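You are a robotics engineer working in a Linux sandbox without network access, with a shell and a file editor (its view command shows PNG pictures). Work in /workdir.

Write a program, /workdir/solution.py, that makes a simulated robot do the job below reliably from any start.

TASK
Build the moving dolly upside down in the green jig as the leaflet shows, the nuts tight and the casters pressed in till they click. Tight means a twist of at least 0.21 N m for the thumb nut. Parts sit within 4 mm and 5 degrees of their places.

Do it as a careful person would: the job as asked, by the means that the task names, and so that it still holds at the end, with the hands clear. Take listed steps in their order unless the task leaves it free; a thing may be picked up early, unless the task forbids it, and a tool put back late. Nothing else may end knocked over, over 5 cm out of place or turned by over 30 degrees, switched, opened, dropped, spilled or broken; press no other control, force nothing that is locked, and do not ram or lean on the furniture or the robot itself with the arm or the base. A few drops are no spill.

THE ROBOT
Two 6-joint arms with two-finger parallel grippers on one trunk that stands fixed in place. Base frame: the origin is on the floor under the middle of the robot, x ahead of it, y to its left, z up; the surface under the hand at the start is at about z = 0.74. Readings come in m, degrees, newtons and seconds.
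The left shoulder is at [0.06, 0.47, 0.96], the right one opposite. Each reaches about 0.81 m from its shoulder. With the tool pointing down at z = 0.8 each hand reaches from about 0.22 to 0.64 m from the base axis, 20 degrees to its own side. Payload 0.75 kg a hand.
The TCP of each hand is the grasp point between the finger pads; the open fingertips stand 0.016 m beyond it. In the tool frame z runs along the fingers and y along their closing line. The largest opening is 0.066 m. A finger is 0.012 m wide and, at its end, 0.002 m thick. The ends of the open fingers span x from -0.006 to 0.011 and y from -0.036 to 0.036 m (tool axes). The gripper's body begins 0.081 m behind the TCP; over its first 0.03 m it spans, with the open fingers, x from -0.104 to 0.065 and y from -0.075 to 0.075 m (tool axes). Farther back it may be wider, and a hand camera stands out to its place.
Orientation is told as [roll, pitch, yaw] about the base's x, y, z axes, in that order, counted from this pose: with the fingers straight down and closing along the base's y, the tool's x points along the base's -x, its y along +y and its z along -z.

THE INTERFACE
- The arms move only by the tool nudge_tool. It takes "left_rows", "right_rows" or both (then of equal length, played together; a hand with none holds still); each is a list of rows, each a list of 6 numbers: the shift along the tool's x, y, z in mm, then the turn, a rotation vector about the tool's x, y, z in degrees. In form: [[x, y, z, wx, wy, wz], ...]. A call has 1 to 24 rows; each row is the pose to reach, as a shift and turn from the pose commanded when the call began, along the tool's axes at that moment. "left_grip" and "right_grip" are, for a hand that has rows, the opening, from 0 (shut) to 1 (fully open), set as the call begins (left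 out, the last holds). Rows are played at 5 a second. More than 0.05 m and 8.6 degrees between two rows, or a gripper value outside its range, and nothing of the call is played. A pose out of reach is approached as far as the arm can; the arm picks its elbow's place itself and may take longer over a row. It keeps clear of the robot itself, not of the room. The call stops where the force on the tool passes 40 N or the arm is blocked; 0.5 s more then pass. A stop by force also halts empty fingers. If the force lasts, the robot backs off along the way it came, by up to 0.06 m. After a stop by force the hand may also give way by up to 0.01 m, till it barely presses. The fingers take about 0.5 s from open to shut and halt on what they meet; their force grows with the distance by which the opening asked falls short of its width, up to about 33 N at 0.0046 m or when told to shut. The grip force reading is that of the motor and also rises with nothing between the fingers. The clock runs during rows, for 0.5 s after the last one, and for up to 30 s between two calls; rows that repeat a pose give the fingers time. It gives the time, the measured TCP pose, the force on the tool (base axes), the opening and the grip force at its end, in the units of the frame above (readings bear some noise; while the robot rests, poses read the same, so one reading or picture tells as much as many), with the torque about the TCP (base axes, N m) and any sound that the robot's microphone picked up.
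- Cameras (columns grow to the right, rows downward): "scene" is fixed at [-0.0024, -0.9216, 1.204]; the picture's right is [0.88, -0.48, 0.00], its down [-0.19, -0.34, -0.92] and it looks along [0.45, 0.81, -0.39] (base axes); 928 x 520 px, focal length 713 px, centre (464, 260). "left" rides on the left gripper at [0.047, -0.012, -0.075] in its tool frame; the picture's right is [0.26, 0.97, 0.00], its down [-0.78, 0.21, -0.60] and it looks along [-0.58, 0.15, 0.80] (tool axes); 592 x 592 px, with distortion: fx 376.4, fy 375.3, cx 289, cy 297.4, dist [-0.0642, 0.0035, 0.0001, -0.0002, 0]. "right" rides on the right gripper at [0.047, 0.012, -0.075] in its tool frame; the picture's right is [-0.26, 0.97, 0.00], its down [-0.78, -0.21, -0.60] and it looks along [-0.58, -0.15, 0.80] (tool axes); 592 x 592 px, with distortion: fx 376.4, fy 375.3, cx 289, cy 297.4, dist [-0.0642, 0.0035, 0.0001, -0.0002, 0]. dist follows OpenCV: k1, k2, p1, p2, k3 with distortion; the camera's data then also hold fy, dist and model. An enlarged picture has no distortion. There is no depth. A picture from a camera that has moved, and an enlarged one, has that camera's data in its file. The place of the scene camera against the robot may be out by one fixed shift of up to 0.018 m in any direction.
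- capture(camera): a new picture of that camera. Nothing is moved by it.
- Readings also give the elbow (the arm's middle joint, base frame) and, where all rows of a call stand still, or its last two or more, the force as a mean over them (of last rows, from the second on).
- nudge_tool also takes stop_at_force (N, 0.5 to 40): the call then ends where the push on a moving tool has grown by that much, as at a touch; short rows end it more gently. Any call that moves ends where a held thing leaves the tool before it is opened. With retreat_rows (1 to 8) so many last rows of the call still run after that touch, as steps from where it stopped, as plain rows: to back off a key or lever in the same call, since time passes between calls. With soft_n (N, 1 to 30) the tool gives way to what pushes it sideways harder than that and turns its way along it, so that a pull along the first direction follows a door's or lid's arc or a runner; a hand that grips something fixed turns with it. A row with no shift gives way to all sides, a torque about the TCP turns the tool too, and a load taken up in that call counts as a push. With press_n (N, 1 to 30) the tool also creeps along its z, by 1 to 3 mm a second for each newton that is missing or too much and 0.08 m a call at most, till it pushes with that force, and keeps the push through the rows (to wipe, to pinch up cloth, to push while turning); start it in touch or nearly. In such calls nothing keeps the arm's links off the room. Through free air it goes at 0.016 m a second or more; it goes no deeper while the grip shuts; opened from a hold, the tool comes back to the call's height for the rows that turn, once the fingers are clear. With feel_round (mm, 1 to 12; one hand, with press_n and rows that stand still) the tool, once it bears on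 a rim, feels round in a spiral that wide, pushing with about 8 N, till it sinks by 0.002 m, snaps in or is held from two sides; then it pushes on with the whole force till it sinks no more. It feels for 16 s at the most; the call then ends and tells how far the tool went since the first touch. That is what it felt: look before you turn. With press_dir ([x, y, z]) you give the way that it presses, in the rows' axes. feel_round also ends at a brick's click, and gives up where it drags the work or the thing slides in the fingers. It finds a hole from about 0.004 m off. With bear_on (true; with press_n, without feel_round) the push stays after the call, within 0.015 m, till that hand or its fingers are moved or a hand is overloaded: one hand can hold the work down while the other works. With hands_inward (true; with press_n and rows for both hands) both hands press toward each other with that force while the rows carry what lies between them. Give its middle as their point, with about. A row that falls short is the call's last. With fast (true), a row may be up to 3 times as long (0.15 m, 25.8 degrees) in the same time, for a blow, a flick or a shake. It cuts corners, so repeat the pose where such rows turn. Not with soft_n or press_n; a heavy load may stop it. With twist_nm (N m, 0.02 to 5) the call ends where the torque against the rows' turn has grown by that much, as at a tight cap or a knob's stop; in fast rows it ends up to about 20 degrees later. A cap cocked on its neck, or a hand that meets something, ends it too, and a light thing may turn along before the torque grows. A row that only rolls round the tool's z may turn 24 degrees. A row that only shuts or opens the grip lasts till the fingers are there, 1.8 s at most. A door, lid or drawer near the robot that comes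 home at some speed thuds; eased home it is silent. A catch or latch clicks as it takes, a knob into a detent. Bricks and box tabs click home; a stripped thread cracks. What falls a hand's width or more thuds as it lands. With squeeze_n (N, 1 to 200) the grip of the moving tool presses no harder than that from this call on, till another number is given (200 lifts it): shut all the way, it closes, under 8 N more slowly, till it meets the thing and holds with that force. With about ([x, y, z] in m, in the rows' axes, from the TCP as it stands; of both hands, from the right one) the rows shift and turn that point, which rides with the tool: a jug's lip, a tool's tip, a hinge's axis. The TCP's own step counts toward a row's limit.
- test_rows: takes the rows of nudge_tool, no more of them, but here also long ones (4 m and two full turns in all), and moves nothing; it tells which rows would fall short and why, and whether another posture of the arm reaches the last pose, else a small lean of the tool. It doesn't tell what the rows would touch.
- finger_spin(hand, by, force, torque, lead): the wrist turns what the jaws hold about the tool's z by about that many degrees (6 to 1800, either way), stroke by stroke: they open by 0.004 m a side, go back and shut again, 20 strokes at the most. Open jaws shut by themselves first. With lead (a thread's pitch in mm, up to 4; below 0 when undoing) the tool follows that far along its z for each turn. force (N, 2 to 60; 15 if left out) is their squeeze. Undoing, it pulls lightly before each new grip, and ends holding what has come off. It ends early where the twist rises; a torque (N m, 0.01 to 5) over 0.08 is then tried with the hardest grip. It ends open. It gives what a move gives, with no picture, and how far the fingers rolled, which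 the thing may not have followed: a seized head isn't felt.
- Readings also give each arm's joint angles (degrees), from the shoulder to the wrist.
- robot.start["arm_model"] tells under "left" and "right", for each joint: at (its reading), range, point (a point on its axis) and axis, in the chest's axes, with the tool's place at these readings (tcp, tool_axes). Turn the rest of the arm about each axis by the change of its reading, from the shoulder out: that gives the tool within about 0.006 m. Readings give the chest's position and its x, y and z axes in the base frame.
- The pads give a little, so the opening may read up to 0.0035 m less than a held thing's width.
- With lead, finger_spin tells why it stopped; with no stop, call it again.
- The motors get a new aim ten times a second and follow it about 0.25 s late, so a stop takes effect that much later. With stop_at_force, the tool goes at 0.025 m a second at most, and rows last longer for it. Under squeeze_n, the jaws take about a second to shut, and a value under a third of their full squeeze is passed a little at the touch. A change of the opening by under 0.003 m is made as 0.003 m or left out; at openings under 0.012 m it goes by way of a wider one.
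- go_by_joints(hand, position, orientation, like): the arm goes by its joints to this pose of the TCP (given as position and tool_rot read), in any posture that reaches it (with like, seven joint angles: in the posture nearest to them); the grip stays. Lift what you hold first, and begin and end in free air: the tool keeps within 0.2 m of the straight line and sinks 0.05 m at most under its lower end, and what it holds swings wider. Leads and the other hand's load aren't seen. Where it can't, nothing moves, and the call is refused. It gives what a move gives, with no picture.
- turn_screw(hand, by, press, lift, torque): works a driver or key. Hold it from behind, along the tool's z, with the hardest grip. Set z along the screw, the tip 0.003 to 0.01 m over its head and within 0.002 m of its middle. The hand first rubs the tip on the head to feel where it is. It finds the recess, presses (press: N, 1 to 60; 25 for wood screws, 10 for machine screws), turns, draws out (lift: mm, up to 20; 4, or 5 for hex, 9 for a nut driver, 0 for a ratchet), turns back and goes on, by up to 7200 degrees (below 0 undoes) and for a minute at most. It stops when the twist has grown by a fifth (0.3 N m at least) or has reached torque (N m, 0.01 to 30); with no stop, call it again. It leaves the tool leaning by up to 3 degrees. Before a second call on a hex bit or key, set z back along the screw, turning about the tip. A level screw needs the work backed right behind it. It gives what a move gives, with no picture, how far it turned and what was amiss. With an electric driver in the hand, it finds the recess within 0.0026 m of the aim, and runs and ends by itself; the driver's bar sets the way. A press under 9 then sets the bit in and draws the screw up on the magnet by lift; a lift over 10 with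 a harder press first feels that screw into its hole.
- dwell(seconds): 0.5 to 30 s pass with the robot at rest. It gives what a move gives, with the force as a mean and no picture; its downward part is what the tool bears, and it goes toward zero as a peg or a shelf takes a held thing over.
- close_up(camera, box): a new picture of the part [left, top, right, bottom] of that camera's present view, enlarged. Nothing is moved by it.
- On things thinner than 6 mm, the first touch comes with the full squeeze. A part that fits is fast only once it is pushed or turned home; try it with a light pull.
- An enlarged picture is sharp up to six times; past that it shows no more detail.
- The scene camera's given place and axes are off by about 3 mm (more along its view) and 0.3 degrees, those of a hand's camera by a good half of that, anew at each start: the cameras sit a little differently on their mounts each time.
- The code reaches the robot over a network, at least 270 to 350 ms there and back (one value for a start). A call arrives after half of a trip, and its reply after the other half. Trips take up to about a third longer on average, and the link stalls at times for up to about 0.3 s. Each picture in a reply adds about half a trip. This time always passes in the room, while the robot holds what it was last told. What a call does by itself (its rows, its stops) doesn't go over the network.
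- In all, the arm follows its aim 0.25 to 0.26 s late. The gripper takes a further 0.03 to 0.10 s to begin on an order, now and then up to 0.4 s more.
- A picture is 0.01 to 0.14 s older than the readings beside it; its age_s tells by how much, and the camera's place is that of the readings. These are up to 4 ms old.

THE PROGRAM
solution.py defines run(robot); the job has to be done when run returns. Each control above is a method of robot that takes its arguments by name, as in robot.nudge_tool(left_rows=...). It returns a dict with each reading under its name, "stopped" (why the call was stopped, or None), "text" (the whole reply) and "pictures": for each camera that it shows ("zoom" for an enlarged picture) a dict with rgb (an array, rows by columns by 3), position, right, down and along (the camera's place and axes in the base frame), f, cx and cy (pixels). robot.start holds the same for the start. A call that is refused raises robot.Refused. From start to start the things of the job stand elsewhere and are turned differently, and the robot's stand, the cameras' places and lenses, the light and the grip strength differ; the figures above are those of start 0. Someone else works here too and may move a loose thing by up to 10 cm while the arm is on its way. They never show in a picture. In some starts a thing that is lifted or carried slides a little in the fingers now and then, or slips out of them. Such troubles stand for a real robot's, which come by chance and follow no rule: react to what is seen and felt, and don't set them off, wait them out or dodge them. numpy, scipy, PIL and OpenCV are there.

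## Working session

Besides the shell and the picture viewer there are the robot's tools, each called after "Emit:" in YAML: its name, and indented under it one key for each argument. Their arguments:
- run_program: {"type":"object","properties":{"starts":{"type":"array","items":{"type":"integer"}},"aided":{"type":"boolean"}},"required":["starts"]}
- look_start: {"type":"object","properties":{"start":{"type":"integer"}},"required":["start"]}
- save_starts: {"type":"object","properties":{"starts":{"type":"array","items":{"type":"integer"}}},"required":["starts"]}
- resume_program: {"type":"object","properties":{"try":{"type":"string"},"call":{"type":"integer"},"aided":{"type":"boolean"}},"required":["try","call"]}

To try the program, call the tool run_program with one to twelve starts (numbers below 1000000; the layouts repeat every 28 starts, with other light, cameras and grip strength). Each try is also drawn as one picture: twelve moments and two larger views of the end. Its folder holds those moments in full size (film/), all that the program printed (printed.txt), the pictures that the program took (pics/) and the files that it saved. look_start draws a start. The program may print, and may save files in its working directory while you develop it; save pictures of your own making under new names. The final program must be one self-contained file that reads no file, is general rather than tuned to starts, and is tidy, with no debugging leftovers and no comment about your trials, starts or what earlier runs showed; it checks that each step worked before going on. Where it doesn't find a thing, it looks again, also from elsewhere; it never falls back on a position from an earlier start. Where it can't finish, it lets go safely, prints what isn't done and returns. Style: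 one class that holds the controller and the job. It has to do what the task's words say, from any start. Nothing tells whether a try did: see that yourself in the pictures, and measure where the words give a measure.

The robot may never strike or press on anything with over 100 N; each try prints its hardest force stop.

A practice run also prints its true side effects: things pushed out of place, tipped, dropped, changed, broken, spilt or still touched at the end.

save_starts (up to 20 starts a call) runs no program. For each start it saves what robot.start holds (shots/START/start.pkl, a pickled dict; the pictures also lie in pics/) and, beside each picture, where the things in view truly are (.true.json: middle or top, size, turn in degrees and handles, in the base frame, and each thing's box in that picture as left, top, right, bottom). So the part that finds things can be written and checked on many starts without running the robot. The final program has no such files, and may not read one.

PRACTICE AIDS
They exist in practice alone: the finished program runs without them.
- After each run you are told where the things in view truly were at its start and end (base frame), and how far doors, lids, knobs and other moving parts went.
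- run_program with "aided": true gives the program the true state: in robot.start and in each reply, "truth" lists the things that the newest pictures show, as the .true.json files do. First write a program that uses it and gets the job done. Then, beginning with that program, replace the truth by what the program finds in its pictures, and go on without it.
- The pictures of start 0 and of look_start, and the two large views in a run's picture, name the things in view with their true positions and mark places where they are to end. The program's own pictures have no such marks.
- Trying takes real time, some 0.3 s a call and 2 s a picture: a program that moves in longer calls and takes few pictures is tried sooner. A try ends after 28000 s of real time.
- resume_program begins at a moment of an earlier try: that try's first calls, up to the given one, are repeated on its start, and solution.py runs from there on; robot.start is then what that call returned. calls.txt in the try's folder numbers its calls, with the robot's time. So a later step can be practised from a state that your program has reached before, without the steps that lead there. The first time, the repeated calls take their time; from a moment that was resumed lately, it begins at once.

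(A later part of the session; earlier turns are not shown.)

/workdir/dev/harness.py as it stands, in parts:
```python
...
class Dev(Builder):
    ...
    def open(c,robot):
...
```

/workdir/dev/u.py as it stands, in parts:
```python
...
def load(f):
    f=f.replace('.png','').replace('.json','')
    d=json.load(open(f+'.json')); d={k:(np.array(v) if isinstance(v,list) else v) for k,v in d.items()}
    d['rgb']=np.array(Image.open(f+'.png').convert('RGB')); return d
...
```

```bash
cd /workdir; sed -n 1,330p dev/src/e_class.py
```

```text
COUNTS = {"board": 2, "rack": 1, "rail": 2, "slat": 1, "holder": 1, "caster": 4, "nut": 4, "washer": 4}

SEARCH = [(0, 0), (0, 0)] + [(0.65 * np.sqrt(k) * np.cos(2.4 * k), 0.65 * np.sqrt(k) * np.sin(2.4 * k)) for k in range(2, 16)]
PITCH, NOSE = 1.5, 5.2


class Trouble(Exception):
    """A step did not go as planned."""


class Builder:
    """Drives both arms and builds the dolly."""

    def __init__(self, robot):
        self.robot = robot
        self.reading = robot.start
        self.dice = np.random.default_rng(0)
        self.things, self.rooms = [], []
        self.arms = [self.new_arm("right", -1), self.new_arm("left", 1)]
        self.right, self.left = self.arms

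    def note(self, *words):
        pass

    # ------------------------------------------------------------ readings and motion

    def new_arm(self, name, side):
        start = self.robot.start
        base = 1000 * (np.array(start["arm_model"][name]["point"][1]) + start["chest position"])
        arm = SimpleNamespace(name=name, side=side, base=base, shoulder=base - [450, 0, 740],
                              errors=np.zeros(len(ERROR_SPREAD)), doubt=np.diag(ERROR_SPREAD ** 2),
                              sightings=[], sent=None, way=np.zeros(6), trim=np.zeros(6), held=None, aim=None,
                              table=np.log([135, 115, 100]))
        arm.mount = inverse(pose(base) @ forward(self.joints(arm))) @ camera_reading(start["pictures"][name])
        arm.fingers = inverse(arm.mount)
        return arm

    def call(self, control, **arguments):
        reply = getattr(self.robot, control)(**arguments)
        if "left_position" in reply:
            self.reading = reply
        return reply

    def joints(self, arm):
        """The arm's joints, from their own readings and from the finer reading of the tool."""
        coarse = rad(self.reading[arm.name + "_joint angles"])[[0, 1, 3, 4, 5, 6]]
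        coarse[[0, 3, 5]] *= -arm.side
        axes = Rotation.from_euler("xyz", self.reading[arm.name + "_tool_rot"], degrees=True).as_matrix()
        tool = pose(1000 * np.array(self.reading[arm.name + "_position"]) - arm.base, axes * [-1, 1, -1])

        def miss(joints):
            return step_to(forward(joints), tool) / np.r_[[0.12] * 3, rad([0.04] * 3)]

        rates = slopes(miss, coarse, [1e-5] * 6)
        return coarse - np.linalg.solve(rates.T @ rates + np.eye(6) / rad(0.15) ** 2, rates.T @ miss(coarse))

    def tool(self, arm):
        return tool_frame(arm, self.joints(arm))

    def opening(self, arm):
        return 1000 * self.reading[arm.name + "_width"]

    def anchor(self, arm):
        """Tells the arm outright to stay where it is, so that its command is known again."""
        joints = self.joints(arm)
        arm.sent = joints - sag(joints)
        frame, like = forward(arm.sent), np.degrees(arm.sent)
        like[[0, 3, 5]] *= -arm.side
        angles = Rotation.from_matrix(frame[:3, :3] * [-1, 1, -1]).as_euler("xyz", degrees=True)
        self.call("go_by_joints", hand=arm.name, position=((frame[:3, 3] + arm.base) / 1000).tolist(),
                  orientation=angles.tolist(), like=np.insert(like, 2, 0).tolist())

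    def send(self, arm, commands, grip=None, **options):
        """Plays joint commands as rows. Returns the last reply."""
        if grip is not None:
            options[arm.name + "_grip"] = float(np.clip(grip / 66, 0, 1))
        rows = []
        for command in commands:
            last = rows[-1] if rows else arm.sent
            step = step_to(forward(command), forward(last))
            parts = int(max(norm(step[:3]) / 46, norm(step[3:]) / rad(24 if options.get("fast") else 8))) + 1
            rows += list(np.linspace(last, command, parts + 1)[1:])
        for first in range(0, len(rows), 24):
            batch = np.array(rows[first:first + 24])
            relative = inverse(forward(arm.sent)) @ forward(batch)
            options[arm.name + "_rows"] = np.c_[relative[:, :3, 3], np.degrees(turn_vector(relative[:, :3, :3]))].tolist()
            reply = self.call("nudge_tool", **options)
            arm.sent = batch[-1]
            if reply["stopped"] or "out of reach" in reply["text"]:
                self.anchor(arm)
                if "twist_nm" in options and "left the tool" not in reply["text"]:
                    break
                raise Trouble(f"the {arm.name} arm was stopped: {reply['stopped'] or 'out of reach'}")
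        return reply

    def play(self, arm, path, grip=None, rest=1, **options):
        """Moves through postures, leading each joint by its sag and friction."""
        commands, extreme = [], self.joints(arm)
        for joints in path:
            change = joints - extreme
            onward = (change * arm.way > 0) | (np.abs(change) > rad(0.05))
            arm.way, extreme = np.where(onward, np.sign(change), arm.way), np.where(onward, joints, extreme)
            commands.append(joints - sag(joints) + 0.8 * FRICTION * arm.way + arm.trim)
        commands, arm.aim = np.array(commands), path[-1]
        commands[:, 2] = np.maximum(commands[:, 2], CRANK + rad(3))
        return self.send(arm, np.r_[commands, commands[[-1] * rest]], grip, **options)

    def glide(self, arm, frame, stride=8.0, grip=None, **options):
        """Moves the tool along a straight line."""
        start = self.tool(arm)
        step = step_to(frame, start)
        count = int(max(norm(step[:3]), 200 * norm(step[3:])) / stride) + 1
        frames = moved(start, np.arange(1, count + 1)[:, None] / count * step)
        return self.play(arm, joints_for(arm, frames), grip, **options)

    def ramp(self, arm, tool, pivot, opening, up=Z):
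        """A way down to a pose on which the hand also swings a little about a point.

        The swing keeps all large joints sliding, so that their friction cannot deflect that point.
        Returns the postures as a function of heights and of a step to the side.
        """
        def frames(swings, heights, aside):
            return moved(moved(pose(pivot), aside), np.concatenate(np.broadcast_arrays(
                heights[:, None] * up, np.clip(heights, 0, 20)[:, None] * swings), -1)) @ pose(-pivot) @ tool

        swings = rad(0.22) * circle(1, 0, sides=12)
        start, end = (frames(swings, np.array([height]), np.zeros(6)) for height in (18.0, 0.0))
        change = np.abs(joints_for(arm, start) - joints_for(arm, end))[:, :3] / rad([0.9, 1.8, 1.8])
        cost = strain(joints_for(arm, start)) / 4 - 3 * np.minimum(change, 1.3).min(1) - np.minimum(hand_gap(self.room(), start, opening), 4)
        return lambda heights, aside=np.zeros(6): joints_for(arm, frames(swings[cost.argmin()], np.array(heights, float), aside))

    def follow(self, arm, path, gain=0.8, **options):
        """Plays a path that ends in free air and learns how far the arm falls short."""
        self.play(arm, path, **options)
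        self.note("follow", step_to(self.tool(arm), tool_frame(arm, path[-1])))
        arm.trim = arm.trim + gain * (path[-1] - self.joints(arm))

    def room(self, *without):
        """The relief of all that stands on the table."""
        things = [thing for thing in self.things if not any(thing is other for other in without + tuple(arm.held for arm in self.arms))]
        key = [(id(thing), thing.frame.tobytes()) for thing in things]
        self.rooms = [entry for entry in self.rooms if entry[0] != key][-1:] + [
            next((entry for entry in self.rooms if entry[0] == key), None) or (key, relief(things))]
        return self.rooms[-1][1]

    def gaps(self, arm, tools, opening):
        """The clearance of the hand, and of what it holds, at each pose."""
        room = self.room()
        gaps = hand_gap(room, tools, opening)
        if arm.held:
            gaps = np.minimum(gaps, clearance(room, carry(tools @ arm.inside, arm.held.form.hull)).min(1))
        return gaps

    def go(self, arm, goal, grip=None):
        """Moves to a posture by a way that clears the room."""
        start, opening = self.joints(arm), max(grip or 0, self.opening(arm))
        count = int(np.abs(goal - start).max() / rad(2)) + 3
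        line = tool_frame(arm, np.linspace(start, goal, count))
        points = HAND_POINTS + opening * HAND_WAYS
        if arm.held:
            points = np.r_[points, carry(arm.inside, arm.held.form.hull)]
        lowest = carry(line, points)[..., 2].min(1)
        inward = unit((arm.shoulder + arm.errors[:3] - line[:, :3, 3]) * [1, 1, 0])
        bulge = np.sin(np.linspace(0, np.pi, count))[:, None].clip(0) ** 0.5 * inward
        wanted = min(15, self.gaps(arm, line[[0, -1]], opening).min() - 1)
        best = -np.inf, None
        for floor, pull in ((0, 0), (45, 0), (75, 0), (75, 60), (105, 0), (105, 70), (145, 0), (145, 70), (145, 140), (210, 120)):
            high = shifted(line, np.maximum(floor - lowest, 0)[:, None] * Z + pull * bulge)
            way = np.r_[[start], np.clip(joints_for(arm, high), LOWEST, HIGHEST), [goal]]
            fine = self.paced(arm, way, 7)
            gaps = self.gaps(arm, tool_frame(arm, fine), opening)
            spare = (gaps - np.minimum(15, wanted + 2 * np.minimum(np.arange(len(fine)), np.arange(len(fine))[::-1]))).min()
            if spare > best[0] + 1:
                best = spare, way, gaps.min()
            if spare >= 0:
                break
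        if best[2] < min(wanted, 2):
            raise Trouble(f"the {arm.name} arm has no clear way")
        arm.trim = np.zeros(6)
        self.play(arm, self.paced(arm, best[1], 28 if arm.held else 38), grip)

    @staticmethod
    def paced(arm, way, stride):
        """Postures along a way, a row apart, starting and ending gently."""
        frames = tool_frame(arm, way)
        steps = step_to(frames[1:], frames[:-1])
        effort = np.maximum(norm(steps[:, :3], axis=1), 290 * norm(steps[:, 3:], axis=1))
        effort = np.maximum(effort, 200 * np.abs(np.diff(way, axis=0)).max(1)) + 1e-6
        done = np.r_[0, np.cumsum(effort)]
        speed = np.ones(int(done[-1] / stride) + 2)
        speed[[0, -1]] = 0.5
        marks = np.cumsum(speed) / speed.sum() * done[-1]
        return np.stack([np.interp(marks, done, column) for column in way.T], 1)

    # ------------------------------------------------------------ looking

    def look(self, arm):
        picture = self.call("capture", camera=arm.name)["pictures"][arm.name]
        view = develop(picture)
        view.joints, view.opening, view.arm = self.joints(arm), self.opening(arm), arm.name
        self.mount_view(arm, view)
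        colour = table_colour(view)
        view.table = arm.table = arm.table if colour is None else colour
        return view

    def mount_view(self, arm, view):
        """Gives a view its place and masks the fingers and the leaflet."""
        bodies = [part(side, view.opening) for part in (finger_blade, finger_root) for side in (-1, 1)]
        margin = 3 if arm.sightings else 14
        view.blind = view.outside | silhouette(seen_from(view, inverse(arm.fingers)), [b.corners for b in bodies], margin)
        view.frame = camera_frame(arm, view.joints)
        view.backdrop = silhouette(view, [carry(thing.frame, thing.form.corners) for thing in self.all("leaflet")], 0)

    def vantage(self, arm, target, distance, along=-Z, roll=None):
        """A posture, clear of everything, from which the camera shows the target between the fingertips and the top."""
        count, along = 2000, unit(np.asarray(along, float))
        sight = unit(along + 0.5 * self.dice.standard_normal((count, 3)) * self.dice.random((count, 1)))
        farther = 1 + 0.6 * self.dice.random(count) ** 3
        axes = about(sight, self.dice.uniform(-np.pi, np.pi, count)) @ swing(unit(np.array([0, -0.33, 1])), sight)
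        tools = pose(target - distance * farther[:, None] * sight, axes) @ arm.fingers
        joints = joints_for(arm, tools)
        cost = strain(joints) + 12 * (1 - sight @ along) + 5 * farther + 0.3 * np.abs(joints - self.joints(arm)).max(1)
        if roll is not None:
            cost += 2 * (joints[:, 5] - roll) ** 2
        for group in np.array_split(np.argsort(cost), 10):
            good = group[(self.gaps(arm, tools[group], 66) > 15) & (cost[group] < 40)]
            if len(good):
                return joints[good[0]]
        raise Trouble(f"the {arm.name} arm cannot get a view")

    def view_of(self, arm, target, distance, along=-Z, roll=None):
        self.go(arm, self.vantage(arm, np.asarray(target, float), distance, along, roll), None if arm.held else 66)
        return self.look(arm)

    def park(self, arm):
        rest = rad([10 * arm.side, -35, 125, 0, 85, 0])
        if np.abs(self.joints(arm) - rest).max() > rad(5):
            self.go(arm, rest)

    def use(self, arm):
        """Gets the other arm out of the way."""
        self.park(self.left if arm is self.right else self.right)

    def sight_jig(self, arm, view):
        """Finds the jig in a view and corrects the arm's errors by it. Returns whether it did."""
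        def apparent(errors):
            return step_to(view.frame @ inverse(camera_frame(arm, view.joints, errors)), np.eye(4))

        rates = slopes(apparent, arm.errors, 1e-4 * ERROR_SPREAD)
        spread = rates @ arm.doubt @ rates.T + loose(1.5, 1.5, 0.2, 0.2)
        frame = np.eye(4)
        if np.trace(spread[:3, :3]) > 30:
            frame = search(JIG, frame, [view], spread, colour_maps(JIG, [view]), rounds=14, count=240)
        found = fit(JIG, frame, [view], spread, prior=np.eye(4), reaches=(14, 9, 5, 3), slack=0)
        self.note("jig", found.quality, found.count, step_to(frame, np.eye(4)), step_to(found.frame, np.eye(4)))
        if found.quality < 0.45 or found.count < 150:
            return False
        noise = inverse(found.information / 3 + 1e-3 * inverse(spread)) + loose(0.3, 0.3, 0.05, 0.05)
        arm.sightings.append(SimpleNamespace(joints=view.joints, relative=inverse(view.frame) @ found.frame,
                                             frame=np.eye(4), scale=np.linalg.cholesky(inverse(noise)).T))
        self.note("adjust", adjust(arm))
        return True

    def sight_fingers(self, arm, views):
        """Finds where the fingers are from the camera: they alone stay dark in all views."""
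        blades = shape([finger_blade(side, views[0].opening) for side in (-1, 1)], 20)
        blades.edges = blades.edges[blades.edges[:, [2, 5]].max(1) > 0]
        view = seen_from(views[0], arm.mount)
        view.tone, view.blind = np.minimum(np.max([v.tone for v in views], 0), 175), view.outside
        found = fit(blades, np.eye(4), [view], loose(2, 2, 0.1, 0.1), reaches=(28, 16, 8, 4), slack=0)
        self.note("fingers", found.quality, found.frame)
        arm.fingers = inverse(arm.mount) @ found.frame
        adjust(arm)

    def calibrate(self, arm):
        """Looks at the jig from many postures to learn the arm's errors. Returns the views."""
        self.use(arm)
        views = []
        for x, y, distance, lean, roll in ((0, 20, 400, (0.3, 0), 0), (0, 0, 330, (0.1, 0.3), 50), (0, 40, 260, (0.5, 0.3), -60),
                                           (-30, 80, 240, (0.3, -0.3), -130), (0, 0, 300, (0, 0), 140), (40, 60, 220, (0.1, 0.5), 90),
                                           (-40, 60, 230, (0.7, 0.7), 0), (0, -60, 260, (-0.2, 0.6), -100)):
            along = [lean[0], -arm.side * lean[1], -1]
            views.append(self.view_of(arm, [x, y * arm.side, 0], distance, along, rad(roll) * arm.side))
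            self.sight_jig(arm, views[-1])
        if len(arm.sightings) < 5:
            raise Trouble(f"the {arm.name} camera does not find the jig")
        self.sight_fingers(arm, views)
        for view in views:
            self.mount_view(arm, view)
        return views

    # ------------------------------------------------------------ finding things

    def add(self, kind, frame, form=None):
        self.things.append(SimpleNamespace(kind=kind, form=form or FORMS[kind], frame=frame, home=None, score=1.0))
        return self.things[-1]

    def all(self, kind):
        return [thing for thing in self.things if thing.kind == kind]

    def forget(self, thing):
        self.things = [other for other in self.things if other is not thing]

    def visible(self, *without):
        """The things that can hide others."""
        return [thing for thing in self.things if thing.kind in FORMS and thing.kind != "leaflet"
                and not any(thing is other for other in without)]

    def survey(self):
        """Calibrates both arms and finds everything on the table."""
        unknown = self.add("unknown", np.eye(4), shape([block(720, 1200, 0, 75, (70, 0)), solid(
            [[x, y, z] for y in (-300, 300) for x, z in ((190, 0), (335, 290), (460, 290), (460, 0))])], 200))
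        self.add("neighbour", np.eye(4), shape([block(800, 120, 0, 90, (70, 600)), block(800, 60, 0, 200, (70, 640))], 200))
        self.add("jig", np.eye(4)).home = np.eye(4)
        for arm in self.arms:
            self.anchor(arm)
        views = self.calibrate(self.right)
        views.append(self.view_of(self.right, [280, -40, 90], 400, [1, 0.2, -0.8]))
        for x, y in ((150, 0), (-120, -120), (-110, -340), (50, -380), (220, -400), (220, -250), (60, -230)):
            views.append(self.view_of(self.right, [x, y, 0], 320))
        between = pose(self.left.base - self.right.base)
        self.left.errors[:6] = step_to(shoulder_frame(self.right, self.right.errors) @ between, pose(self.left.shoulder))
        self.left.doubt[:6, :6] = loose(20, 15, 0.5, 2)
        views += self.calibrate(self.left)[:4]
        for x, y in ((-90, 250), (110, 250), (110, 430), (-90, 430)):
            views.append(self.view_of(self.left, [x, y, 0], 340))
        self.forget(unknown)
        leaflet = find_leaflet(views)
        self.note("leaflet", leaflet.frame, leaflet.quality)
        self.add("leaflet", leaflet.frame)
```

```bash
cd /workdir; sed -n 330,660p dev/src/e_class.py; cat dev/harness.py; cat dev/dry.py dev/mk.py dev/lg; cat dev/sol_bars.py
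```

```text
        self.add("leaflet", leaflet.frame)
        for view in views:
            self.mount_view(self.left if view.arm == "left" else self.right, view)
        self.table = table_top(views) & (self.room(*self.visible())[::PLAN_STEP, ::PLAN_STEP, 0] <= 0)
        self.area = cv2.dilate(np.uint8(self.table), np.ones((7, 7), np.uint8)) > 0
        for kind, count in COUNTS.items():
            for found in sightings(kind, views, self.area, (0,), self.visible(), count)[:count]:
                if found.score > 0.15:
                    self.add(kind, found.frame).score = found.score
                    self.note(kind, found.frame, found.score)

    def views_around(self, centre, distance, spread):
        """Three views of a place, by the arm on its side of the table."""
        arm = self.left if centre[1] > 110 else self.right
        self.use(arm)
        views = []
        for k in range(3):
            way = about(Z, 2.1 * k + self.dice.uniform(0, 0.7)) @ X
            target = np.clip(centre + spread * way, [-170, -440, 0], [300, 450, 30])
            views.append(self.view_of(arm, target, distance, 0.35 * way - Z, rad(80 * k - 80)))
        return views

    def locate(self, kind, centre):
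        """Looks for a thing of a kind, first at a place and then farther and farther from it."""
        long = FORMS[kind].size > 100
        views, best = [], SimpleNamespace(score=0.0)
        for distance, spread, radius in ((280, 40, 130), (320, 130, 260)) if long else ((170, 15, 110), (230, 90, 200), (300, 200, 400)):
            views += self.views_around(centre, distance, spread)
            area = self.area & (norm(PLAN - centre[:2], axis=2) < radius)
            for levels, askew in (((0,), False), ((5, JIG_TOP, 25, 35, 51), True)):
                for found in sightings(kind, views, area, levels, self.visible(), 1, askew)[:1]:
                    self.note("locate", kind, found.score, getattr(found, "frame", None))
                    best = max(best, found, key=lambda match: match.score)
                if best.score > 0.5:
                    return best
            if best.score > 0.42:
                return best
        raise Trouble(f"a {kind} is not to be found")

    def relocate(self, thing):
        self.forget(thing)
        found = self.locate(thing.kind, thing.frame[:3, 3])
        thing.frame, thing.score = found.frame, found.score
        self.things.append(thing)

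    def spare(self, kind):
        """A loose thing of a kind, looked for afresh if none is known."""
        known = [thing for thing in self.all(kind) if thing.home is None]
        if known:
            return max(known, key=lambda thing: thing.score)
        return self.add(kind, self.locate(kind, self.all("holder")[0].frame[:3, 3]).frame)

    def refit(self, thing, views, spread, reaches=(9, 5, 3)):
        """Fits a thing to some views near where it is thought to be."""
        near = [other for other in self.visible(thing) if touching(other, thing.frame[:3, 3], thing.form.size + 80)]
        found = refine(thing, views, spread, near, reaches=reaches, slack=0.7 * (len(views) > 1))
        self.note("refit", thing.kind, found.quality, found.count, found.frame, step_to(found.frame, thing.frame))
        return found

    # ------------------------------------------------------------ handling

    def choose(self, thing, goals, stations=None):
        """The arm, the tool's pose and the grip's width for the next move of a thing, and where that move ends."""
        grips, turns, room = GRIPS[thing.kind], SYMMETRY[thing.kind], self.room(thing)

        def table(arm, frames, chosen):
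            cost = efforts(arm, room, (frames[:, None] @ turns).reshape(-1, 4, 4), grips.poses[chosen], grips.widths[chosen])
            return cost.reshape(len(frames), len(turns), -1)

        every = np.arange(len(grips.costs))
        here = [table(arm, thing.frame[None], every)[0] + grips.costs for arm in self.arms]
        there = [2 * table(arm, goals, every).min((0, 1)) + grips.costs for arm in self.arms]
        plans = [((first + last).min(), arm, first + last, goals) for arm, first, last in zip(self.arms, here, there)]
        if stations is not None and min(plan[0] for plan in plans) > 7:
            stations = stations()
            onward = np.full(len(stations), np.inf)
            for arm, last in zip(self.arms, there):
                chosen = np.argsort(last)[:24]
                if np.isfinite(last.min()) and len(stations):
                    onward = np.minimum(onward, (table(arm, stations, chosen).min(1) + (last + grips.costs)[chosen]).min(1))
            useful = np.argsort(onward)[:min(60, np.isfinite(onward).sum())]
            for arm, first in zip(self.arms, here):
                chosen = np.argsort(first.min(0))[:40]
                if np.isfinite(first.min()) and len(useful):
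                    rest = table(arm, stations[useful], chosen).min(1) + onward[useful, None] + 5
                    total = np.full(first.shape, np.inf)
                    total[:, chosen] = first[:, chosen] + rest.min(0)
                    best = (first[:, chosen].min(0) + rest).min(1).argmin()
                    plans.append((total.min(), arm, total, stations[useful[[best]]]))
        cost, arm, total, ends = min(plans, key=lambda plan: plan[0])
        self.note("plans", np.array([plan[0] for plan in plans]))
        if not np.isfinite(cost):
            raise Trouble(f"no arm can take the {thing.kind} where it has to go")
        way, grip = np.unravel_index(total.argmin(), total.shape)
        return arm, turns[way] @ grips.poses[grip], grips.widths[grip], ends

    def parking(self, thing):
        """Poses in which a thing can be set down for a while."""
        room, frames = self.room(thing), []
        inner = cv2.erode(np.uint8(self.table), np.ones((13, 13), np.uint8)) > 0
        long = thing.form.size > 100
        for x in range(-160, 181, 20):
            for y in range(-420, 401, 20):
                for yaw in (0, np.pi / 2) if long else (0,):
                    frame = pose([x, y, -thing.form.corners[:, 2].min()], about(Z, yaw))
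                    cells = ((carry(frame, thing.form.corners)[:, :2] - CORNER) / PLAN_STEP).astype(int)
                    if inner[tuple(np.clip(cells, 0, np.array(inner.shape) - 1).T)].all():
                        level = resting_height(room, thing.form, frame)
                        if level is not None and (level < 1 or level > 30):
                            frames.append(shifted(frame, level * Z))
        return np.array(frames).reshape(-1, 4, 4)

    def jaw_gap(self, thing, tool, width):
        """The opening that leaves as much room outside the fingers as inside."""
        openings = np.minimum(width + np.array([5, 7, 10, 14]), 66)
        outside = hand_gap(self.room(thing), np.tile(tool, (4, 1, 1)), openings)
        return openings[np.argmax(np.minimum((openings - width) / 2, outside + 1 + (outside > 3.5) * 9))]

    def pick(self, arm, thing, grip, width):
        """Takes a thing, lifts it and measures how it sits in the fingers."""
        self.use(arm)
        tool = thing.frame @ grip
        up = unit(Z - tool[2, 1] * tool[:3, 1])
        low = top_of(thing) - spot(tool, TIP)[2] if thing.form.size < 100 else 14
        high = next((h for h in range(int(low) + 25, 130, 10) if self.gaps(arm, shifted(tool, h * up)[None], 66)[0] > 8), 130)
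        self.go(arm, joints_for(arm, shifted(tool, high * up)), 66)
        found = self.refit(thing, [self.look(arm)], loose(2, 0.5, 0.7, 2))
        if found.quality < 0.42:
            raise Trouble(f"the {thing.kind} is not where it was")
        thing.frame = found.frame
        tool = thing.frame @ grip
        opening = self.jaw_gap(thing, tool, width)
        way = self.ramp(arm, tool, spot(tool, TIP), opening, up)
        self.follow(arm, way(np.linspace(high, low + 6, 5)[1:]), grip=opening)
        self.follow(arm, way(np.linspace(low + 6, 7, 4)[1:]))
        self.follow(arm, way([4, 1.5, 0]))
        self.grip(arm, 0)
        self.note("closed", self.opening(arm), self.reading[arm.name + "_gripper_force"], step_to(tool, self.tool(arm)))
        arm.held, arm.inside, arm.width = thing, inverse(self.tool(arm)) @ thing.frame, width
        if not self.holding(arm):
            arm.held = None
            self.grip(arm, opening)
            self.glide(arm, shifted(tool, high * up))
            raise Trouble(f"the fingers missed the {thing.kind}")
        self.glide(arm, shifted(tool, 30 * up), 5)
        self.check_hold(arm)

    def grip(self, arm, opening, **options):
        self.send(arm, [arm.sent] * 2, opening, **options)

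    def holding(self, arm):
        return arm.width - 6 < self.opening(arm) < arm.width + 5

    def check_hold(self, arm):
        """Measures how the held thing sits in the fingers. Returns the view."""
        thing = arm.held
        view = self.look(arm)
        tool = view.frame @ arm.fingers
        thing.frame = tool @ arm.inside
        found = refine(thing, [view], loose(2, 2, 3, 3), reaches=(14, 9, 5, 3), slack=0)
        self.note("held", thing.kind, self.opening(arm), found.quality, found.count, found.frame, step_to(found.frame, thing.frame))
        if not self.holding(arm) or found.quality < 0.35:
            arm.held = None
            raise Trouble(f"the {thing.kind} has slipped")
        thing.frame, arm.inside = found.frame, inverse(tool) @ found.frame
        return view

    def bring(self, arm, goals, height):
        """Carries the held thing to some height above the easiest of its goals. Returns that goal."""
        frames = (goals[:, None] @ SYMMETRY[arm.held.kind]).reshape(-1, 4, 4)
        cost = efforts(arm, self.room(), frames, inverse(arm.inside)[None], np.array([arm.width]), 30)[:, 0]
        cost += 0.05 * np.abs(joints_for(arm, frames @ inverse(arm.inside)) - self.joints(arm)).max(1)
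        self.note("bring", cost.min(), frames[cost.argmin()])
        if not np.isfinite(cost.min()):
            raise Trouble(f"the {arm.held.kind} cannot be brought to its place in this grip")
        goal = frames[cost.argmin()]
        self.go(arm, joints_for(arm, shifted(goal, height * Z) @ inverse(arm.inside)))
        return goal

    def let_go(self, arm):
        """Opens the fingers and lifts them clear."""
        thing, tool = arm.held, self.tool(arm)
        thing.frame, arm.held = tool @ arm.inside, None
        self.grip(arm, self.jaw_gap(thing, tool, arm.width))
        up = unit(Z - tool[2, 1] * tool[:3, 1])
        self.glide(arm, shifted(tool, (min(top_of(thing) - spot(tool, TIP)[2], 60) + 25) * up))

    def set_down(self, arm, goals):
        goal = self.bring(arm, goals, 25)
        self.check_hold(arm)
        way = self.ramp(arm, goal @ inverse(arm.inside), goal[:3, 3], arm.width)
        self.follow(arm, way([20, 14, 8]))
        self.play(arm, way([5, 2, 0, -2]))
        self.let_go(arm)

    def fetch(self, thing, goals):
        """Gets a thing into a hand that can take it to one of the goals, by way of a stop if need be."""
        for _ in range(4):
            arm, grip, width, ends = self.choose(thing, goals, lambda: self.parking(thing))
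            self.note("fetch", thing.kind, arm.name, grip, ends[0])
            self.pick(arm, thing, grip, width)
            if ends is goals:
                return arm
            self.set_down(arm, ends)
        raise Trouble(f"the {thing.kind} does not get within reach")

    def offset(self, view, point, *without):
        """The small move by which a view shows the jig and what is built in it displaced, near a point."""
        built = [thing for thing in self.visible(*without) if thing.home is not None and touching(thing, point, 130)]
        near = [thing for thing in self.visible() if not any(thing is other for other in built) and touching(thing, point, 200)]
        found = fit(joined(built), np.eye(4), [view], pivoted(loose(0.8, 0.4, 0.15, 0.2), point), near, reaches=(7, 4, 3), slack=0)
        self.note("offset", found.quality, found.count, step_to(found.frame @ pose(point), pose(point)))
        return found.frame if found.quality > 0.45 and found.count > 40 else np.eye(4)

    def height_over(self, arm, goal):
        """How far the highest end of the held thing is above its goal."""
        self.check_hold(arm)
        ends = np.outer([-1, 1], X) * min(arm.held.form.size - 20, 100) * (arm.held.form.size > 100)
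        self.note("over", step_to(arm.held.frame, goal))
        return (carry(arm.held.frame, ends) - carry(goal, ends))[:, 2].max()

    def lower_in(self, arm, goal, depth):
        """Lowers the held thing until it has passed the mouth of its guides, some depth above its goal."""
        entry = shifted(goal, depth * Z)
        for attempt, (x, y) in enumerate(SEARCH):
            way = self.ramp(arm, entry @ inverse(arm.inside), entry[:3, 3], arm.width)
            aside = np.array([x, y, 0, 0, 0, 0])
            self.follow(arm, way([6, 14, 17, 14, 11] if attempt else [22, 18, 14, 11], aside))
            self.follow(arm, way([9, 7, 5], aside), 0.6)
            self.play(arm, way([3, 1, -1, -3, -5], aside))
            if self.height_over(arm, goal) < depth - 2.5:
                return
        raise Trouble(f"the {arm.held.kind} does not go in")

    def work_down(self, arm, goal):
        """Brings the held thing down its guides to its goal, rocking it where it catches."""
        self.glide(arm, shifted(goal, -1.5 * Z) @ inverse(arm.inside), 4)
        for radius in (2, 3.5, 5, 5, 7, 0):
            height = self.height_over(arm, goal)
            if height < 2.5:
                return
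            tool, angle = shifted(goal, (height - 1) * Z) @ inverse(arm.inside), np.arange(18) * 0.7 + radius
            path = joints_for(arm, shifted(tool, radius * np.c_[np.cos(angle), np.sin(angle), 0 * angle]))
            self.play(arm, path + pushing(arm, path[0], -2 * Z, tool[:3, 3]))
            self.glide(arm, shifted(goal, max(height - 8, -1.5) * Z) @ inverse(arm.inside), 4)
            if step_to(self.tool(arm) @ arm.inside, goal)[2] < height - 5:
                self.glide(arm, shifted(goal, -1.5 * Z) @ inverse(arm.inside), 4)
        raise Trouble(f"the {arm.held.kind} does not go down")

    def withdraw(self, arm):
        """Gets a hand clear after trouble, with what it holds set down."""
        if arm.held and not self.holding(arm):
            arm.held.frame, arm.held = self.tool(arm) @ arm.inside, None
        if arm.held:
            self.glide(arm, shifted(self.tool(arm), 45 * Z), 5)
            self.check_hold(arm)
            places = self.parking(arm.held)
            self.set_down(arm, places[np.argsort(norm(places[:, :3, 3] - arm.held.frame[:3, 3], axis=1))[:40]])
        elif spot(self.tool(arm), TIP)[2] < 90:
            self.glide(arm, shifted(self.tool(arm), 60 * Z), grip=min(self.opening(arm) + 6, 66))

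    def persist(self, step, thing, *arguments):
        """Does a step with a thing; after trouble, finds that thing again and starts over."""
< truncated lines 264-269 >
...if attempt or thing.score < 0.5:
                    self.relocate(thing)
                return step(thing, *arguments)
            except Trouble as trouble:
                self.note("TROUBLE", trouble)
                last = trouble
        raise last

    def lay(self, thing, seat, depth, fall=0):
        """Lays a thing into guides whose mouth is some depth above its seat; it may slide down the last bit."""
        goal, depth = shifted(seat, fall * Z), depth - fall
        arm = self.fetch(thing, goal[None])
        goal = self.bring(arm, goal[None], depth + 24)
        seen = self.offset(self.check_hold(arm), goal[:3, 3]) @ goal
        self.lower_in(arm, seen, depth)
        self.work_down(arm, seen)
        self.let_go(arm)
        thing.frame, goal = shifted(thing.frame, -fall * Z), shifted(goal, -fall * Z)
        view = self.look(arm)
        found = self.refit(thing, [view], loose(2, 1, 1, 1))
        thing.frame = found.frame
        thing.frame = inverse(self.offset(view, goal[:3, 3])) @ found.frame
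        miss = step_to(thing.frame, goal)
        self.note("laid", thing.kind, miss)
        long = thing.form.size > 100
        if found.quality < 0.42 or norm(miss[:3]) > 3.5 or norm(miss[3:5 + long]) > rad(2 if long else 5):
            raise Trouble(f"the {thing.kind} does not lie in its place")
        thing.home, thing.frame = goal, moved(goal, miss * [1, 1, 0, 0, 0, 1])

    # ------------------------------------------------------------ nuts

    def sweep(self, arm, centre, inside):
        """The headings through which a hand can turn a nut clockwise without letting go."""
        headings = -rad(np.arange(0, 720, 4))
        tools = pose(centre, about(Z, headings[:90])) @ inverse(inside)
        good = strain(joints_for(arm, tools)) < 8
        good[good] = hand_gap(self.room(), tools[good], 42) > 1
        runs = np.split(np.arange(180), np.flatnonzero(~np.tile(good, 2)))
        return headings[max(runs, key=len)[1:]][:80]

    def twist_felt(self, arm, reply):
        """The torque, in N m, with which the last joint turns the fingers."""
        return -self.tool(arm)[:3, 2] @ reply[arm.name + "_ft_torque"]

    def stroke(self, arm, centre, inside, headings, pace, **options):
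        """Turns the hand about a stud, following the thread."""
        count = int(abs(headings[-1] - headings[0]) / rad(pace)) + 2
        headings = np.linspace(headings[0], headings[-1], count)[1:]
        sink = PITCH * np.minimum(headings - headings[0], 0) / (2 * np.pi)
        path = joints_for(arm, pose(centre + sink[:, None] * Z, about(Z, headings)) @ inverse(inside))
        return self.play(arm, path + pushing(arm, path[0], -2.0 * Z * bool(arm.held), centre), fast=pace > 8, **options)

    def start_nut(self, nut, stud):
        """Sets a nut on the plain nose of a stud."""
        goal = pose(stud + (NUT - NOSE) * Z)
        arm = self.fetch(nut, goal[None])
        goal = self.bring(arm, goal[None], NOSE + 24)
        seen = self.offset(self.check_hold(arm), goal[:3, 3]) @ goal
        self.lower_in(arm, seen, NOSE)
        return arm, seen
import os
os.environ.setdefault('OPENBLAS_NUM_THREADS','1')
import sys,pickle,time,traceback
import job
from job import *
np.set_printoptions(precision=2,suppress=True,linewidth=200)
def fmt(w):
    if isinstance(w,(float,np.floating)): return '%.2f'%w
    if isinstance(w,np.ndarray):
        if w.shape==(4,4): return '<%.1f %.1f %.1f | %.1f %.1f %.1f>'%(*w[:3,3],*Rotation.from_matrix(w[:3,:3]).as_euler('xyz',degrees=True))
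        if w.shape==(6,): return '[%.1f %.1f %.1f | %.2f %.2f %.2f]'%(*w[:3],*np.degrees(w[3:]))
    return str(w)
class Dev(Builder):
    def __init__(s,robot):
        s.f=open('log.txt','w',buffering=1); s.n=0; s.t0=time.process_time(); s.calls=[]
        super().__init__(robot)
    def note(s,*w): print('%4d %6.1f c%.0f'%(s.n,s.reading['t'],time.process_time()-s.t0),*[fmt(x) for x in w],file=s.f)
    def call(s,control,**k):
        r=super().call(control,**k); s.n+=1
        s.calls.append((s.n,control,k,{a:b for a,b in r.items() if a!='pictures'}))
        for l in r.get('text','').split('\n'):
            if control!='capture' and not l.startswith(('t:','left_','right_','chest','left joints','right joints')) and l.strip(): s.note('  >>',control,l[:300])
        return r
    def send(s,arm,commands,grip=None,**k):
        r=super().send(arm,commands,grip,**k); s.moves=getattr(s,'moves',[]); s.moves.append((s.n,arm.name,np.array(commands),s.joints(arm))); return r
    def look(s,arm):
        v=super().look(arm); v.n=s.n
        pickle.dump(dict(jpg=cv2.imencode('.png',v.rgb)[1],joints=v.joints,opening=v.opening,arm=v.arm,frame=v.frame,focal=v.focal,fingers=arm.fingers,table=v.table),open('v%04d.pkl'%s.n,'wb'))
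        return v
    def mark(s,label):
        st={k:v for k,v in vars(s).items() if k not in('robot','f','calls','rooms','reading','t0')}
        os.makedirs('/workdir/ck',exist_ok=True)
        pickle.dump(st,open('/workdir/ck/%s.pkl'%s.key(s.reading),'wb')); s.note('MARK',label,'call',s.n); print('MARK',label,s.n) if s.loud else 0
    loud=False
    @staticmethod
    def key(r): return '%.1f_%.2f_%.2f'%(r['t'],r['left_position'][0],r['right_position'][1])
    @classmethod
    def open(c,robot):
        import glob
        if robot.start['t']<1: return c(robot),False
        s=c.__new__(c); s.robot=robot; s.reading=robot.start; s.f=open('log.txt','w',buffering=1); s.t0=time.process_time(); s.calls=[]; s.rooms=[]
        def d(f):
            t,a,b=map(float,os.path.basename(f)[:-4].split('_')); return abs(t-robot.start['t'])+300*abs(a-robot.start['left_position'][0])+300*abs(b-robot.start['right_position'][1])
        f=min(glob.glob('/workdir/ck/*.pkl'),key=d); vars(s).update(pickle.load(open(f,'rb'))); s.note('resumed',f,d(f))
        for t in s.things:
            if t.kind in FORMS: t.form=FORMS[t.kind]
        return s,True
    def dump(s):
        pickle.dump(s.calls,open('calls.pkl','wb')); pickle.dump(s.arms,open('arms.pkl','wb')); pickle.dump(getattr(s,'moves',[]),open('moves.pkl','wb'))
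def load_view(f,arm=None):
    d=pickle.load(open(f,'rb')); rgb=cv2.imdecode(d['jpg'],1)
    if not hasattr(load_view,'out'):
        load_view.out=develop(pickle.load(open('/workdir/shots/0/start.pkl','rb'))['pictures']['right']).outside
    v=SimpleNamespace(rgb=rgb,tone=np.uint8(cv2.GaussianBlur(15.7*np.sqrt(rgb.astype(np.float32)+8),(0,0),0.6)),focal=d['focal'],lens=np.array([[d['focal'],0,320],[0,d['focal'],320],[0,0,1]]),outside=load_view.out,backdrop=False,odds={},frame=d['frame'],joints=d['joints'],opening=d['opening'],arm=d['arm'],n=int(f[-8:-4]))
    a=arm or SimpleNamespace(fingers=d['fingers'])
    bodies=[part(side,v.opening) for part in (finger_blade,finger_root) for side in (-1,1)]
    v.blind=v.outside|silhouette(seen_from(v,inverse(a.fingers)),[b.corners for b in bodies],4)
    if arm: v.frame=camera_frame(arm,v.joints)
    v.table=d.get('table',table_colour(v))
    if v.table is None: v.table=np.log([135,115,100])
    return v
def overlay(v,items,scale=1,crop=None,blind=True):
    im=v.rgb.copy()
    if blind: im[v.blind]=im[v.blind]//2+np.uint8([0,0,60])
    x0=y0=0
    if crop is not None:
        x0,y0,w=[int(c) for c in crop]; im=cv2.warpAffine(im,np.float32([[1,0,-x0],[0,1,-y0]]),(w,w))
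    im=cv2.resize(im,None,fx=scale,fy=scale,interpolation=cv2.INTER_CUBIC if scale>=1 else cv2.INTER_AREA)
    for k,(form,frame) in enumerate(items):
        for p in outline(v,form,frame,step=max(1.5,4/scale)).pixels:
            cv2.circle(im,tuple(int(x) for x in((p-[x0,y0]+.5)*scale-.5)*16),10,(255,0,255) if k%2==0 else (0,255,255),-1,cv2.LINE_AA,4)
    if hasattr(v,'n'): cv2.putText(im,str(v.n),(3,14),0,.45,(255,255,0))
    return im
def sheet(ims,cols,out='/workdir/m.png'):
    h=max(i.shape[0] for i in ims); w=max(i.shape[1] for i in ims); S=np.zeros((h*((len(ims)+cols-1)//cols),w*min(cols,len(ims)),3),np.uint8)
    for k,i in enumerate(ims): S[k//cols*h:k//cols*h+i.shape[0],k%cols*w:k%cols*w+i.shape[1]]=i if i.ndim==3 else i[...,None]
    cv2.imwrite(out,S[...,::-1])
def sharp(form,frame,v,others=(),sig=1.0):
    o=outline(v,form,frame,others,2.5); off,w=nearby_edges(v,o,4)
    return np.array([(w*np.exp(-off**2/2/sig**2)).max(1,initial=0).sum(),len(off)])
def tune(make,par,views,frames,keys,spread,steps=(1,.5,.25),others=None,priors=None):
    par=dict(par); others=others or [()]*len(views); priors=priors or list(frames)
    for st in steps:
        form=make(**par); frames=[fit(form,T,[v],spread,o,prior=P,reaches=(5,3),slack=0).frame for v,T,o,P in zip(views,frames,others,priors)]
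        for k in keys:
            def sc(x):
                form=make(**{**par,k:x}); s=sum(sharp(form,T,v,o,max(1,st*1.5)) for v,T,o in zip(views,frames,others)); return s[0]/s[1]**.7
            xs=par[k]+st*np.array([0,-1,1,-2,2]); S=[sc(x) for x in xs]; par[k]=round(float(xs[np.argmax(S)]),2)
        print(par,round(max(S),3),flush=True)
    return par,frames
def tune2(make,par,groups,keys,spread,reaches=(8,6,4,3,3),slack=.5):
    """groups: list of [frame, prior, views, others]; make returns list of parts"""
    par=dict(par); P=len(keys)
    def pts(par): return np.vstack([p.corners if p.planes is not None else p.edges[:,:3] for p in make(**par)])
    for reach in reaches:
        form=shape(make(**par),10); C=pts(par); dC=np.stack([(pts({**par,k:par[k]+.01})-C)/.01 for k in keys],-1)
        E=form.edges; ia=norm(E[:,None,:3]-C,axis=2).argmin(1); ib=norm(E[:,None,3:6]-C,axis=2).argmin(1)
        H=np.eye(P)*1.0; g=np.zeros(P); Q=[]
        for G in groups:
            f=fit(form,G[0],G[2],spread,G[3],prior=G[1],reaches=(reach,),slack=slack); G[0]=T=f.frame; Q.append(f.quality)
            n=P+6+2*len(G[2]); h=np.zeros((n,n)); b=np.zeros(n); h[P:P+6,P:P+6]=4*inverse(spread); b[P:P+6]=h[P:P+6,P:P+6]@step_to(G[1],T)
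            for k,v in enumerate(G[2]):
                h[P+6+2*k:P+8+2*k,P+6+2*k:P+8+2*k]=np.eye(2)*4/(slack*v.focal/norm(v.frame[:3,3]-T[:3,3])+1e-3)**2
                o=outline(v,form,T,G[3],2.5)
                if len(o.points)<5: continue
                off,w=nearby_edges(v,o,reach+2); w=w*np.exp(-.5*(off/(reach/2.2))**2); W=w.sum(1); r=(w*off).sum(1)/(W+1e-9); W=W/(W+.15)
                run=E[:,3:6]-E[:,:3]; s=np.clip(((o.points[:,None]-E[:,:3])*run).sum(2)/(run*run).sum(1),0,1); e=norm(E[:,:3]+s[...,None]*run-o.points[:,None],axis=2).argmin(1); s=s[np.arange(len(e)),e][:,None,None]
                wd=carry(T,o.points); rate=((project(v,wd+.01*np.eye(3)[:,None])-o.pixels)*o.across).sum(2).T*100
                J=np.zeros((len(e),n)); J[:,:P]=np.einsum('ni,nip->np',rate@T[:3,:3],(1-s)*dC[ia[e]]+s*dC[ib[e]]); J[:,P:P+6]=np.c_[rate,np.cross(wd-T[:3,3],rate)]; J[:,P+6+2*k:P+8+2*k]=o.across
                h+=J.T@(J*W[:,None]); b+=J.T@(W*r)
            S=h[:P,P:]@inverse(h[P:,P:]); H+=h[:P,:P]-S@h[P:,:P]; g+=b[:P]-S@b[P:]
        d=np.linalg.solve(H,g)*1.3
        for k,x in zip(keys,d): par[k]=round(float(par[k]+x),2)
    print({k:par[k] for k in keys},'q',np.round(Q,2),flush=True)
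    return par
def run_views(run):
    arms={x.name:x for x in pickle.load(open(f'/workdir/runs/{run}/arms.pkl','rb'))}
    import glob
    return [load_view(f,arms[pickle.load(open(f,'rb'))['arm']]) for f in sorted(glob.glob(f'/workdir/runs/{run}/v*.pkl'))]
def truth(n,off=(445,-77,740)):
    import json,glob
    seen={}
    for f in glob.glob(f'/workdir/shots/{n%28}/pics/*.true.json'):
        for t in json.load(open(f))['things']: seen[tuple(t['centre'])]=SimpleNamespace(name=t['name'],p=np.array(t['centre'])*1000-off,yaw=t['yaw'],tilt=t['tilt'])
    return list(seen.values())
def near_views(V,p,dmax=330,r=0):
    return [v for v in V if norm(v.frame[:3,3]-p)<dmax and (p-v.frame[:3,3])@v.frame[:3,2]>30 and (np.abs(project(v,p)-320)<290+r).all() and (r or not lookup(v.blind,project(v,p)))]
def crop(v,p,size,items,px=280,blind=False):
    w=size*v.focal/((p-v.frame[:3,3])@v.frame[:3,2]); c=project(v,p); w=max(int(w),8); return overlay(v,items,px/w,(c[0]-w/2,c[1]-w/2,w),blind)
class Dry(Builder):
    """planning-only dry run from a checkpoint"""
    loud=True
    @classmethod
    def at(c,t):
        import glob
        f=min(glob.glob('/workdir/ck/*.pkl'),key=lambda f:abs(float(os.path.basename(f).split('_')[0])-t))
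        b=c.__new__(c); vars(b).update(pickle.load(open(f,'rb'))); b.rooms=[]; b.clock=0; b.reading={'right_gripper_force':0,'left_gripper_force':0,'t':0}
        for a in b.arms: a.q=a.aim; a.open=66
        for t in b.things:
            if t.kind in FORMS: t.form=FORMS[t.kind]
        return b
    def note(s,*w):
        if s.loud and w[0] not in('follow','closed','over','held'): print('  %.0f'%s.clock,*map(fmt,w))
    def mark(s,l): s.note('MARK',l)
    def dump(s): pass
    def joints(s,arm): return arm.q
    def opening(s,arm): return arm.width if arm.held else arm.open
    def anchor(s,arm): pass
    def send(s,arm,commands,grip=None,**k):
        arm.q=arm.aim; s.clock+=0.2*len(commands)+1
        if grip is not None: arm.open=grip
        return {'stopped':None,'text':'','right_ft_force':0,'right_ft_torque':0,'right_width':0}
    def look(s,arm): s.clock+=.6; return SimpleNamespace(frame=camera_frame(arm,arm.q))
    def refit(s,thing,views,spread,reaches=0): return SimpleNamespace(frame=thing.frame,quality=.8,count=100)
    def offset(s,*a): return np.eye(4)
    def relocate(s,thing): thing.score=.8
    def check_hold(s,arm): arm.held.frame=s.tool(arm)@arm.inside; return s.look(arm)
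    def twist_felt(s,arm,r): return 0.
import sys; sys.path.insert(0,'/workdir/dev'); sys.path.insert(0,'/workdir')
import harness,solution
b=harness.Dry.at(float(sys.argv[1])); harness.Dev.open=classmethod(lambda c,r:(b,True)); solution.run(None)
import glob
open('/workdir/dev/job.py','w').write(''.join(open(f).read() for f in sorted(glob.glob('/workdir/dev/src/[a-z]_*.py'))))
#!/bin/bash
# lg RUN [pattern]
grep -E "${2:-.}" /workdir/runs/$1/log.txt | sed -E 's/^ *([0-9]+) +([0-9]+)\.[0-9] c[0-9]+/\1 \2s/' | cut -c1-${W:-150}
import sys; sys.path.insert(0,'/workdir/dev')
from harness import *
def run(robot):
    b,resumed=Dev.open(robot)
    try:
        if not resumed:
            b.survey(); b.park(b.left); b.mark('survey')
        rails=sorted(b.all('rail'),key=lambda t:t.frame[1,3]); boards=sorted(b.all('board'),key=lambda t:(t.home is None,t.frame[1,3]))
        for thing,goal,depth in [(rails[0],pose([0,-100,12]),7.7),(b.all('slat')[0],pose([0,0,12]),7.7),(rails[1],pose([0,100,12]),7.7),
                           (boards[0],pose([78,0,33],about(Z,np.pi/2)),33.5),(boards[1],pose([-78,0,33],about(Z,np.pi/2)),33.5)]:
            if thing.home is not None: continue
            b.persist(b.lay,thing,goal,depth)
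            b.mark('placed '+thing.kind)
        for a in b.arms: b.park(a)
        b.mark('bars')
    except Trouble as e: b.note('TROUBLE',e); print(e)
    finally: b.dump()
```

View /workdir/start0/pics/000_scene.png

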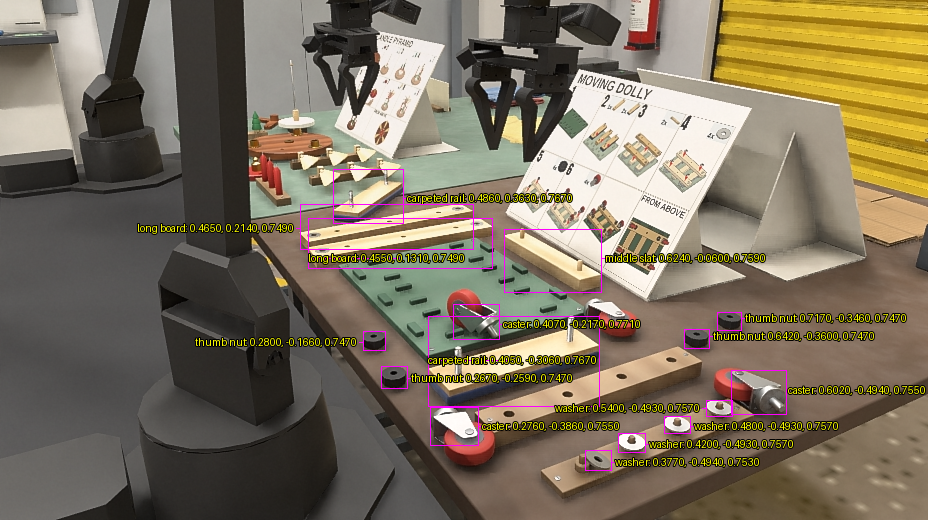

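```bash
cd /workdir; sed -n 590,603p dev/src/e_class.py; cat runs/026_start1/printed.txt | tail -30; ls runs/026_start1 | grep -v '^v0' ; python3 -c "
import json
d=json.load(open('shots/0/pics/000_scene.true.json'))
for t in d['things']: print(t)
" | cut -c1-400
```

```text
    def persist(self, step, thing, *arguments):
        """Does a step with a thing; after trouble, finds that thing again and starts over."""
        for attempt in range(7):
            try:
                if attempt:
                    for arm in self.arms:
                        self.withdraw(arm)
                if attempt or thing.score < 0.5:
                    self.relocate(thing)
                return step(thing, *arguments)
            except Trouble as trouble:
                self.note("TROUBLE", trouble)
                last = trouble
the right arm was stopped: stopped in row 8 (right hand): the held thing left the tool; the commanded pose is now the measured one
arms.pkl
calls.pkl
calls.txt
film
film.png
log.txt
moves.pkl
pics
printed.txt
solution.py
{'name': 'middle slat', 'centre': [0.624, -0.06, 0.759], 'size': [0.04, 0.21, 0.038], 'yaw': 1.0, 'tilt': 0, 'foot_top_z': [0.74, 0.778], 'box': [504, 229, 601, 292]}
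{'name': 'carpeted rail', 'centre': [0.405, -0.306, 0.767], 'size': [0.056, 0.21, 0.055], 'yaw': -90.0, 'tilt': 0, 'foot_top_z': [0.74, 0.795], 'box': [428, 316, 599, 406]}
{'name': 'long board', 'centre': [0.455, 0.131, 0.749], 'size': [0.32, 0.05, 0.018], 'yaw': -2.0, 'tilt': 0, 'foot_top_z': [0.74, 0.758], 'box': [308, 218, 492, 268]}
{'name': 'carpeted rail', 'centre': [0.486, 0.363, 0.767], 'size': [0.056, 0.21, 0.055], 'yaw': 132.0, 'tilt': 0, 'foot_top_z': [0.74, 0.795], 'box': [333, 169, 403, 223]}
{'name': 'long board', 'centre': [0.465, 0.214, 0.749], 'size': [0.32, 0.05, 0.018], 'yaw': 1.0, 'tilt': 0, 'foot_top_z': [0.74, 0.758], 'box': [300, 204, 473, 249]}
{'name': 'washer', 'centre': [0.377, -0.494, 0.753], 'size': [0.026, 0.026, 0.002], 'yaw': -87.0, 'tilt': 20, 'foot_top_z': [0.746, 0.76], 'box': [585, 450, 611, 470]}
{'name': 'washer', 'centre': [0.42, -0.493, 0.757], 'size': [0.026, 0.026, 0.002], 'yaw': -90.0, 'tilt': 0, 'foot_top_z': [0.756, 0.758], 'box': [618, 433, 645, 452]}
{'name': 'washer', 'centre': [0.48, -0.493, 0.757], 'size': [0.026, 0.026, 0.002], 'yaw': -90.0, 'tilt': 0, 'foot_top_z': [0.756, 0.758], 'box': [664, 416, 690, 433]}
{'name': 'washer', 'centre': [0.54, -0.493, 0.757], 'size': [0.026, 0.026, 0.002], 'yaw': -90.0, 'tilt': 0, 'foot_top_z': [0.756, 0.758], 'box': [706, 400, 732, 416]}
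{'name': 'thumb nut', 'centre': [0.28, -0.166, 0.747], 'size': [0.029, 0.029, 0.015], 'yaw': -126.0, 'tilt': 0, 'foot_top_z': [0.74, 0.755], 'box': [363, 331, 385, 350]}
{'name': 'caster', 'centre': [0.276, -0.386, 0.755], 'size': [0.039, 0.032, 0.064], 'yaw': -15.0, 'tilt': 93, 'foot_top_z': [0.737, 0.773], 'box': [430, 407, 478, 445]}
{'name': 'thumb nut', 'centre': [0.717, -0.346, 0.747], 'size': [0.029, 0.029, 0.015], 'yaw': -111.0, 'tilt': 0, 'foot_top_z': [0.74, 0.755], 'box': [717, 312, 741, 330]}
{'name': 'caster', 'centre': [0.407, -0.217, 0.771], 'size': [0.039, 0.032, 0.064], 'yaw': 116.0, 'tilt': 52, 'foot_top_z': [0.735, 0.807], 'box': [453, 304, 499, 339]}
{'name': 'thumb nut', 'centre': [0.267, -0.259, 0.747], 'size': [0.029, 0.029, 0.015], 'yaw': 3.0, 'tilt': 0, 'foot_top_z': [0.74, 0.755], 'box': [381, 366, 407, 388]}
{'name': 'caster', 'centre': [0.602, -0.494, 0.755], 'size': [0.039, 0.032, 0.064], 'yaw': 164.0, 'tilt': 93, 'foot_top_z': [0.737, 0.774], 'box': [731, 370, 786, 414]}
{'name': 'thumb nut', 'centre': [0.642, -0.36, 0.747], 'size': [0.029, 0.029, 0.015], 'yaw': 75.0, 'tilt': 0, 'foot_top_z': [0.74, 0.755], 'box': [684, 329, 709, 348]}
```

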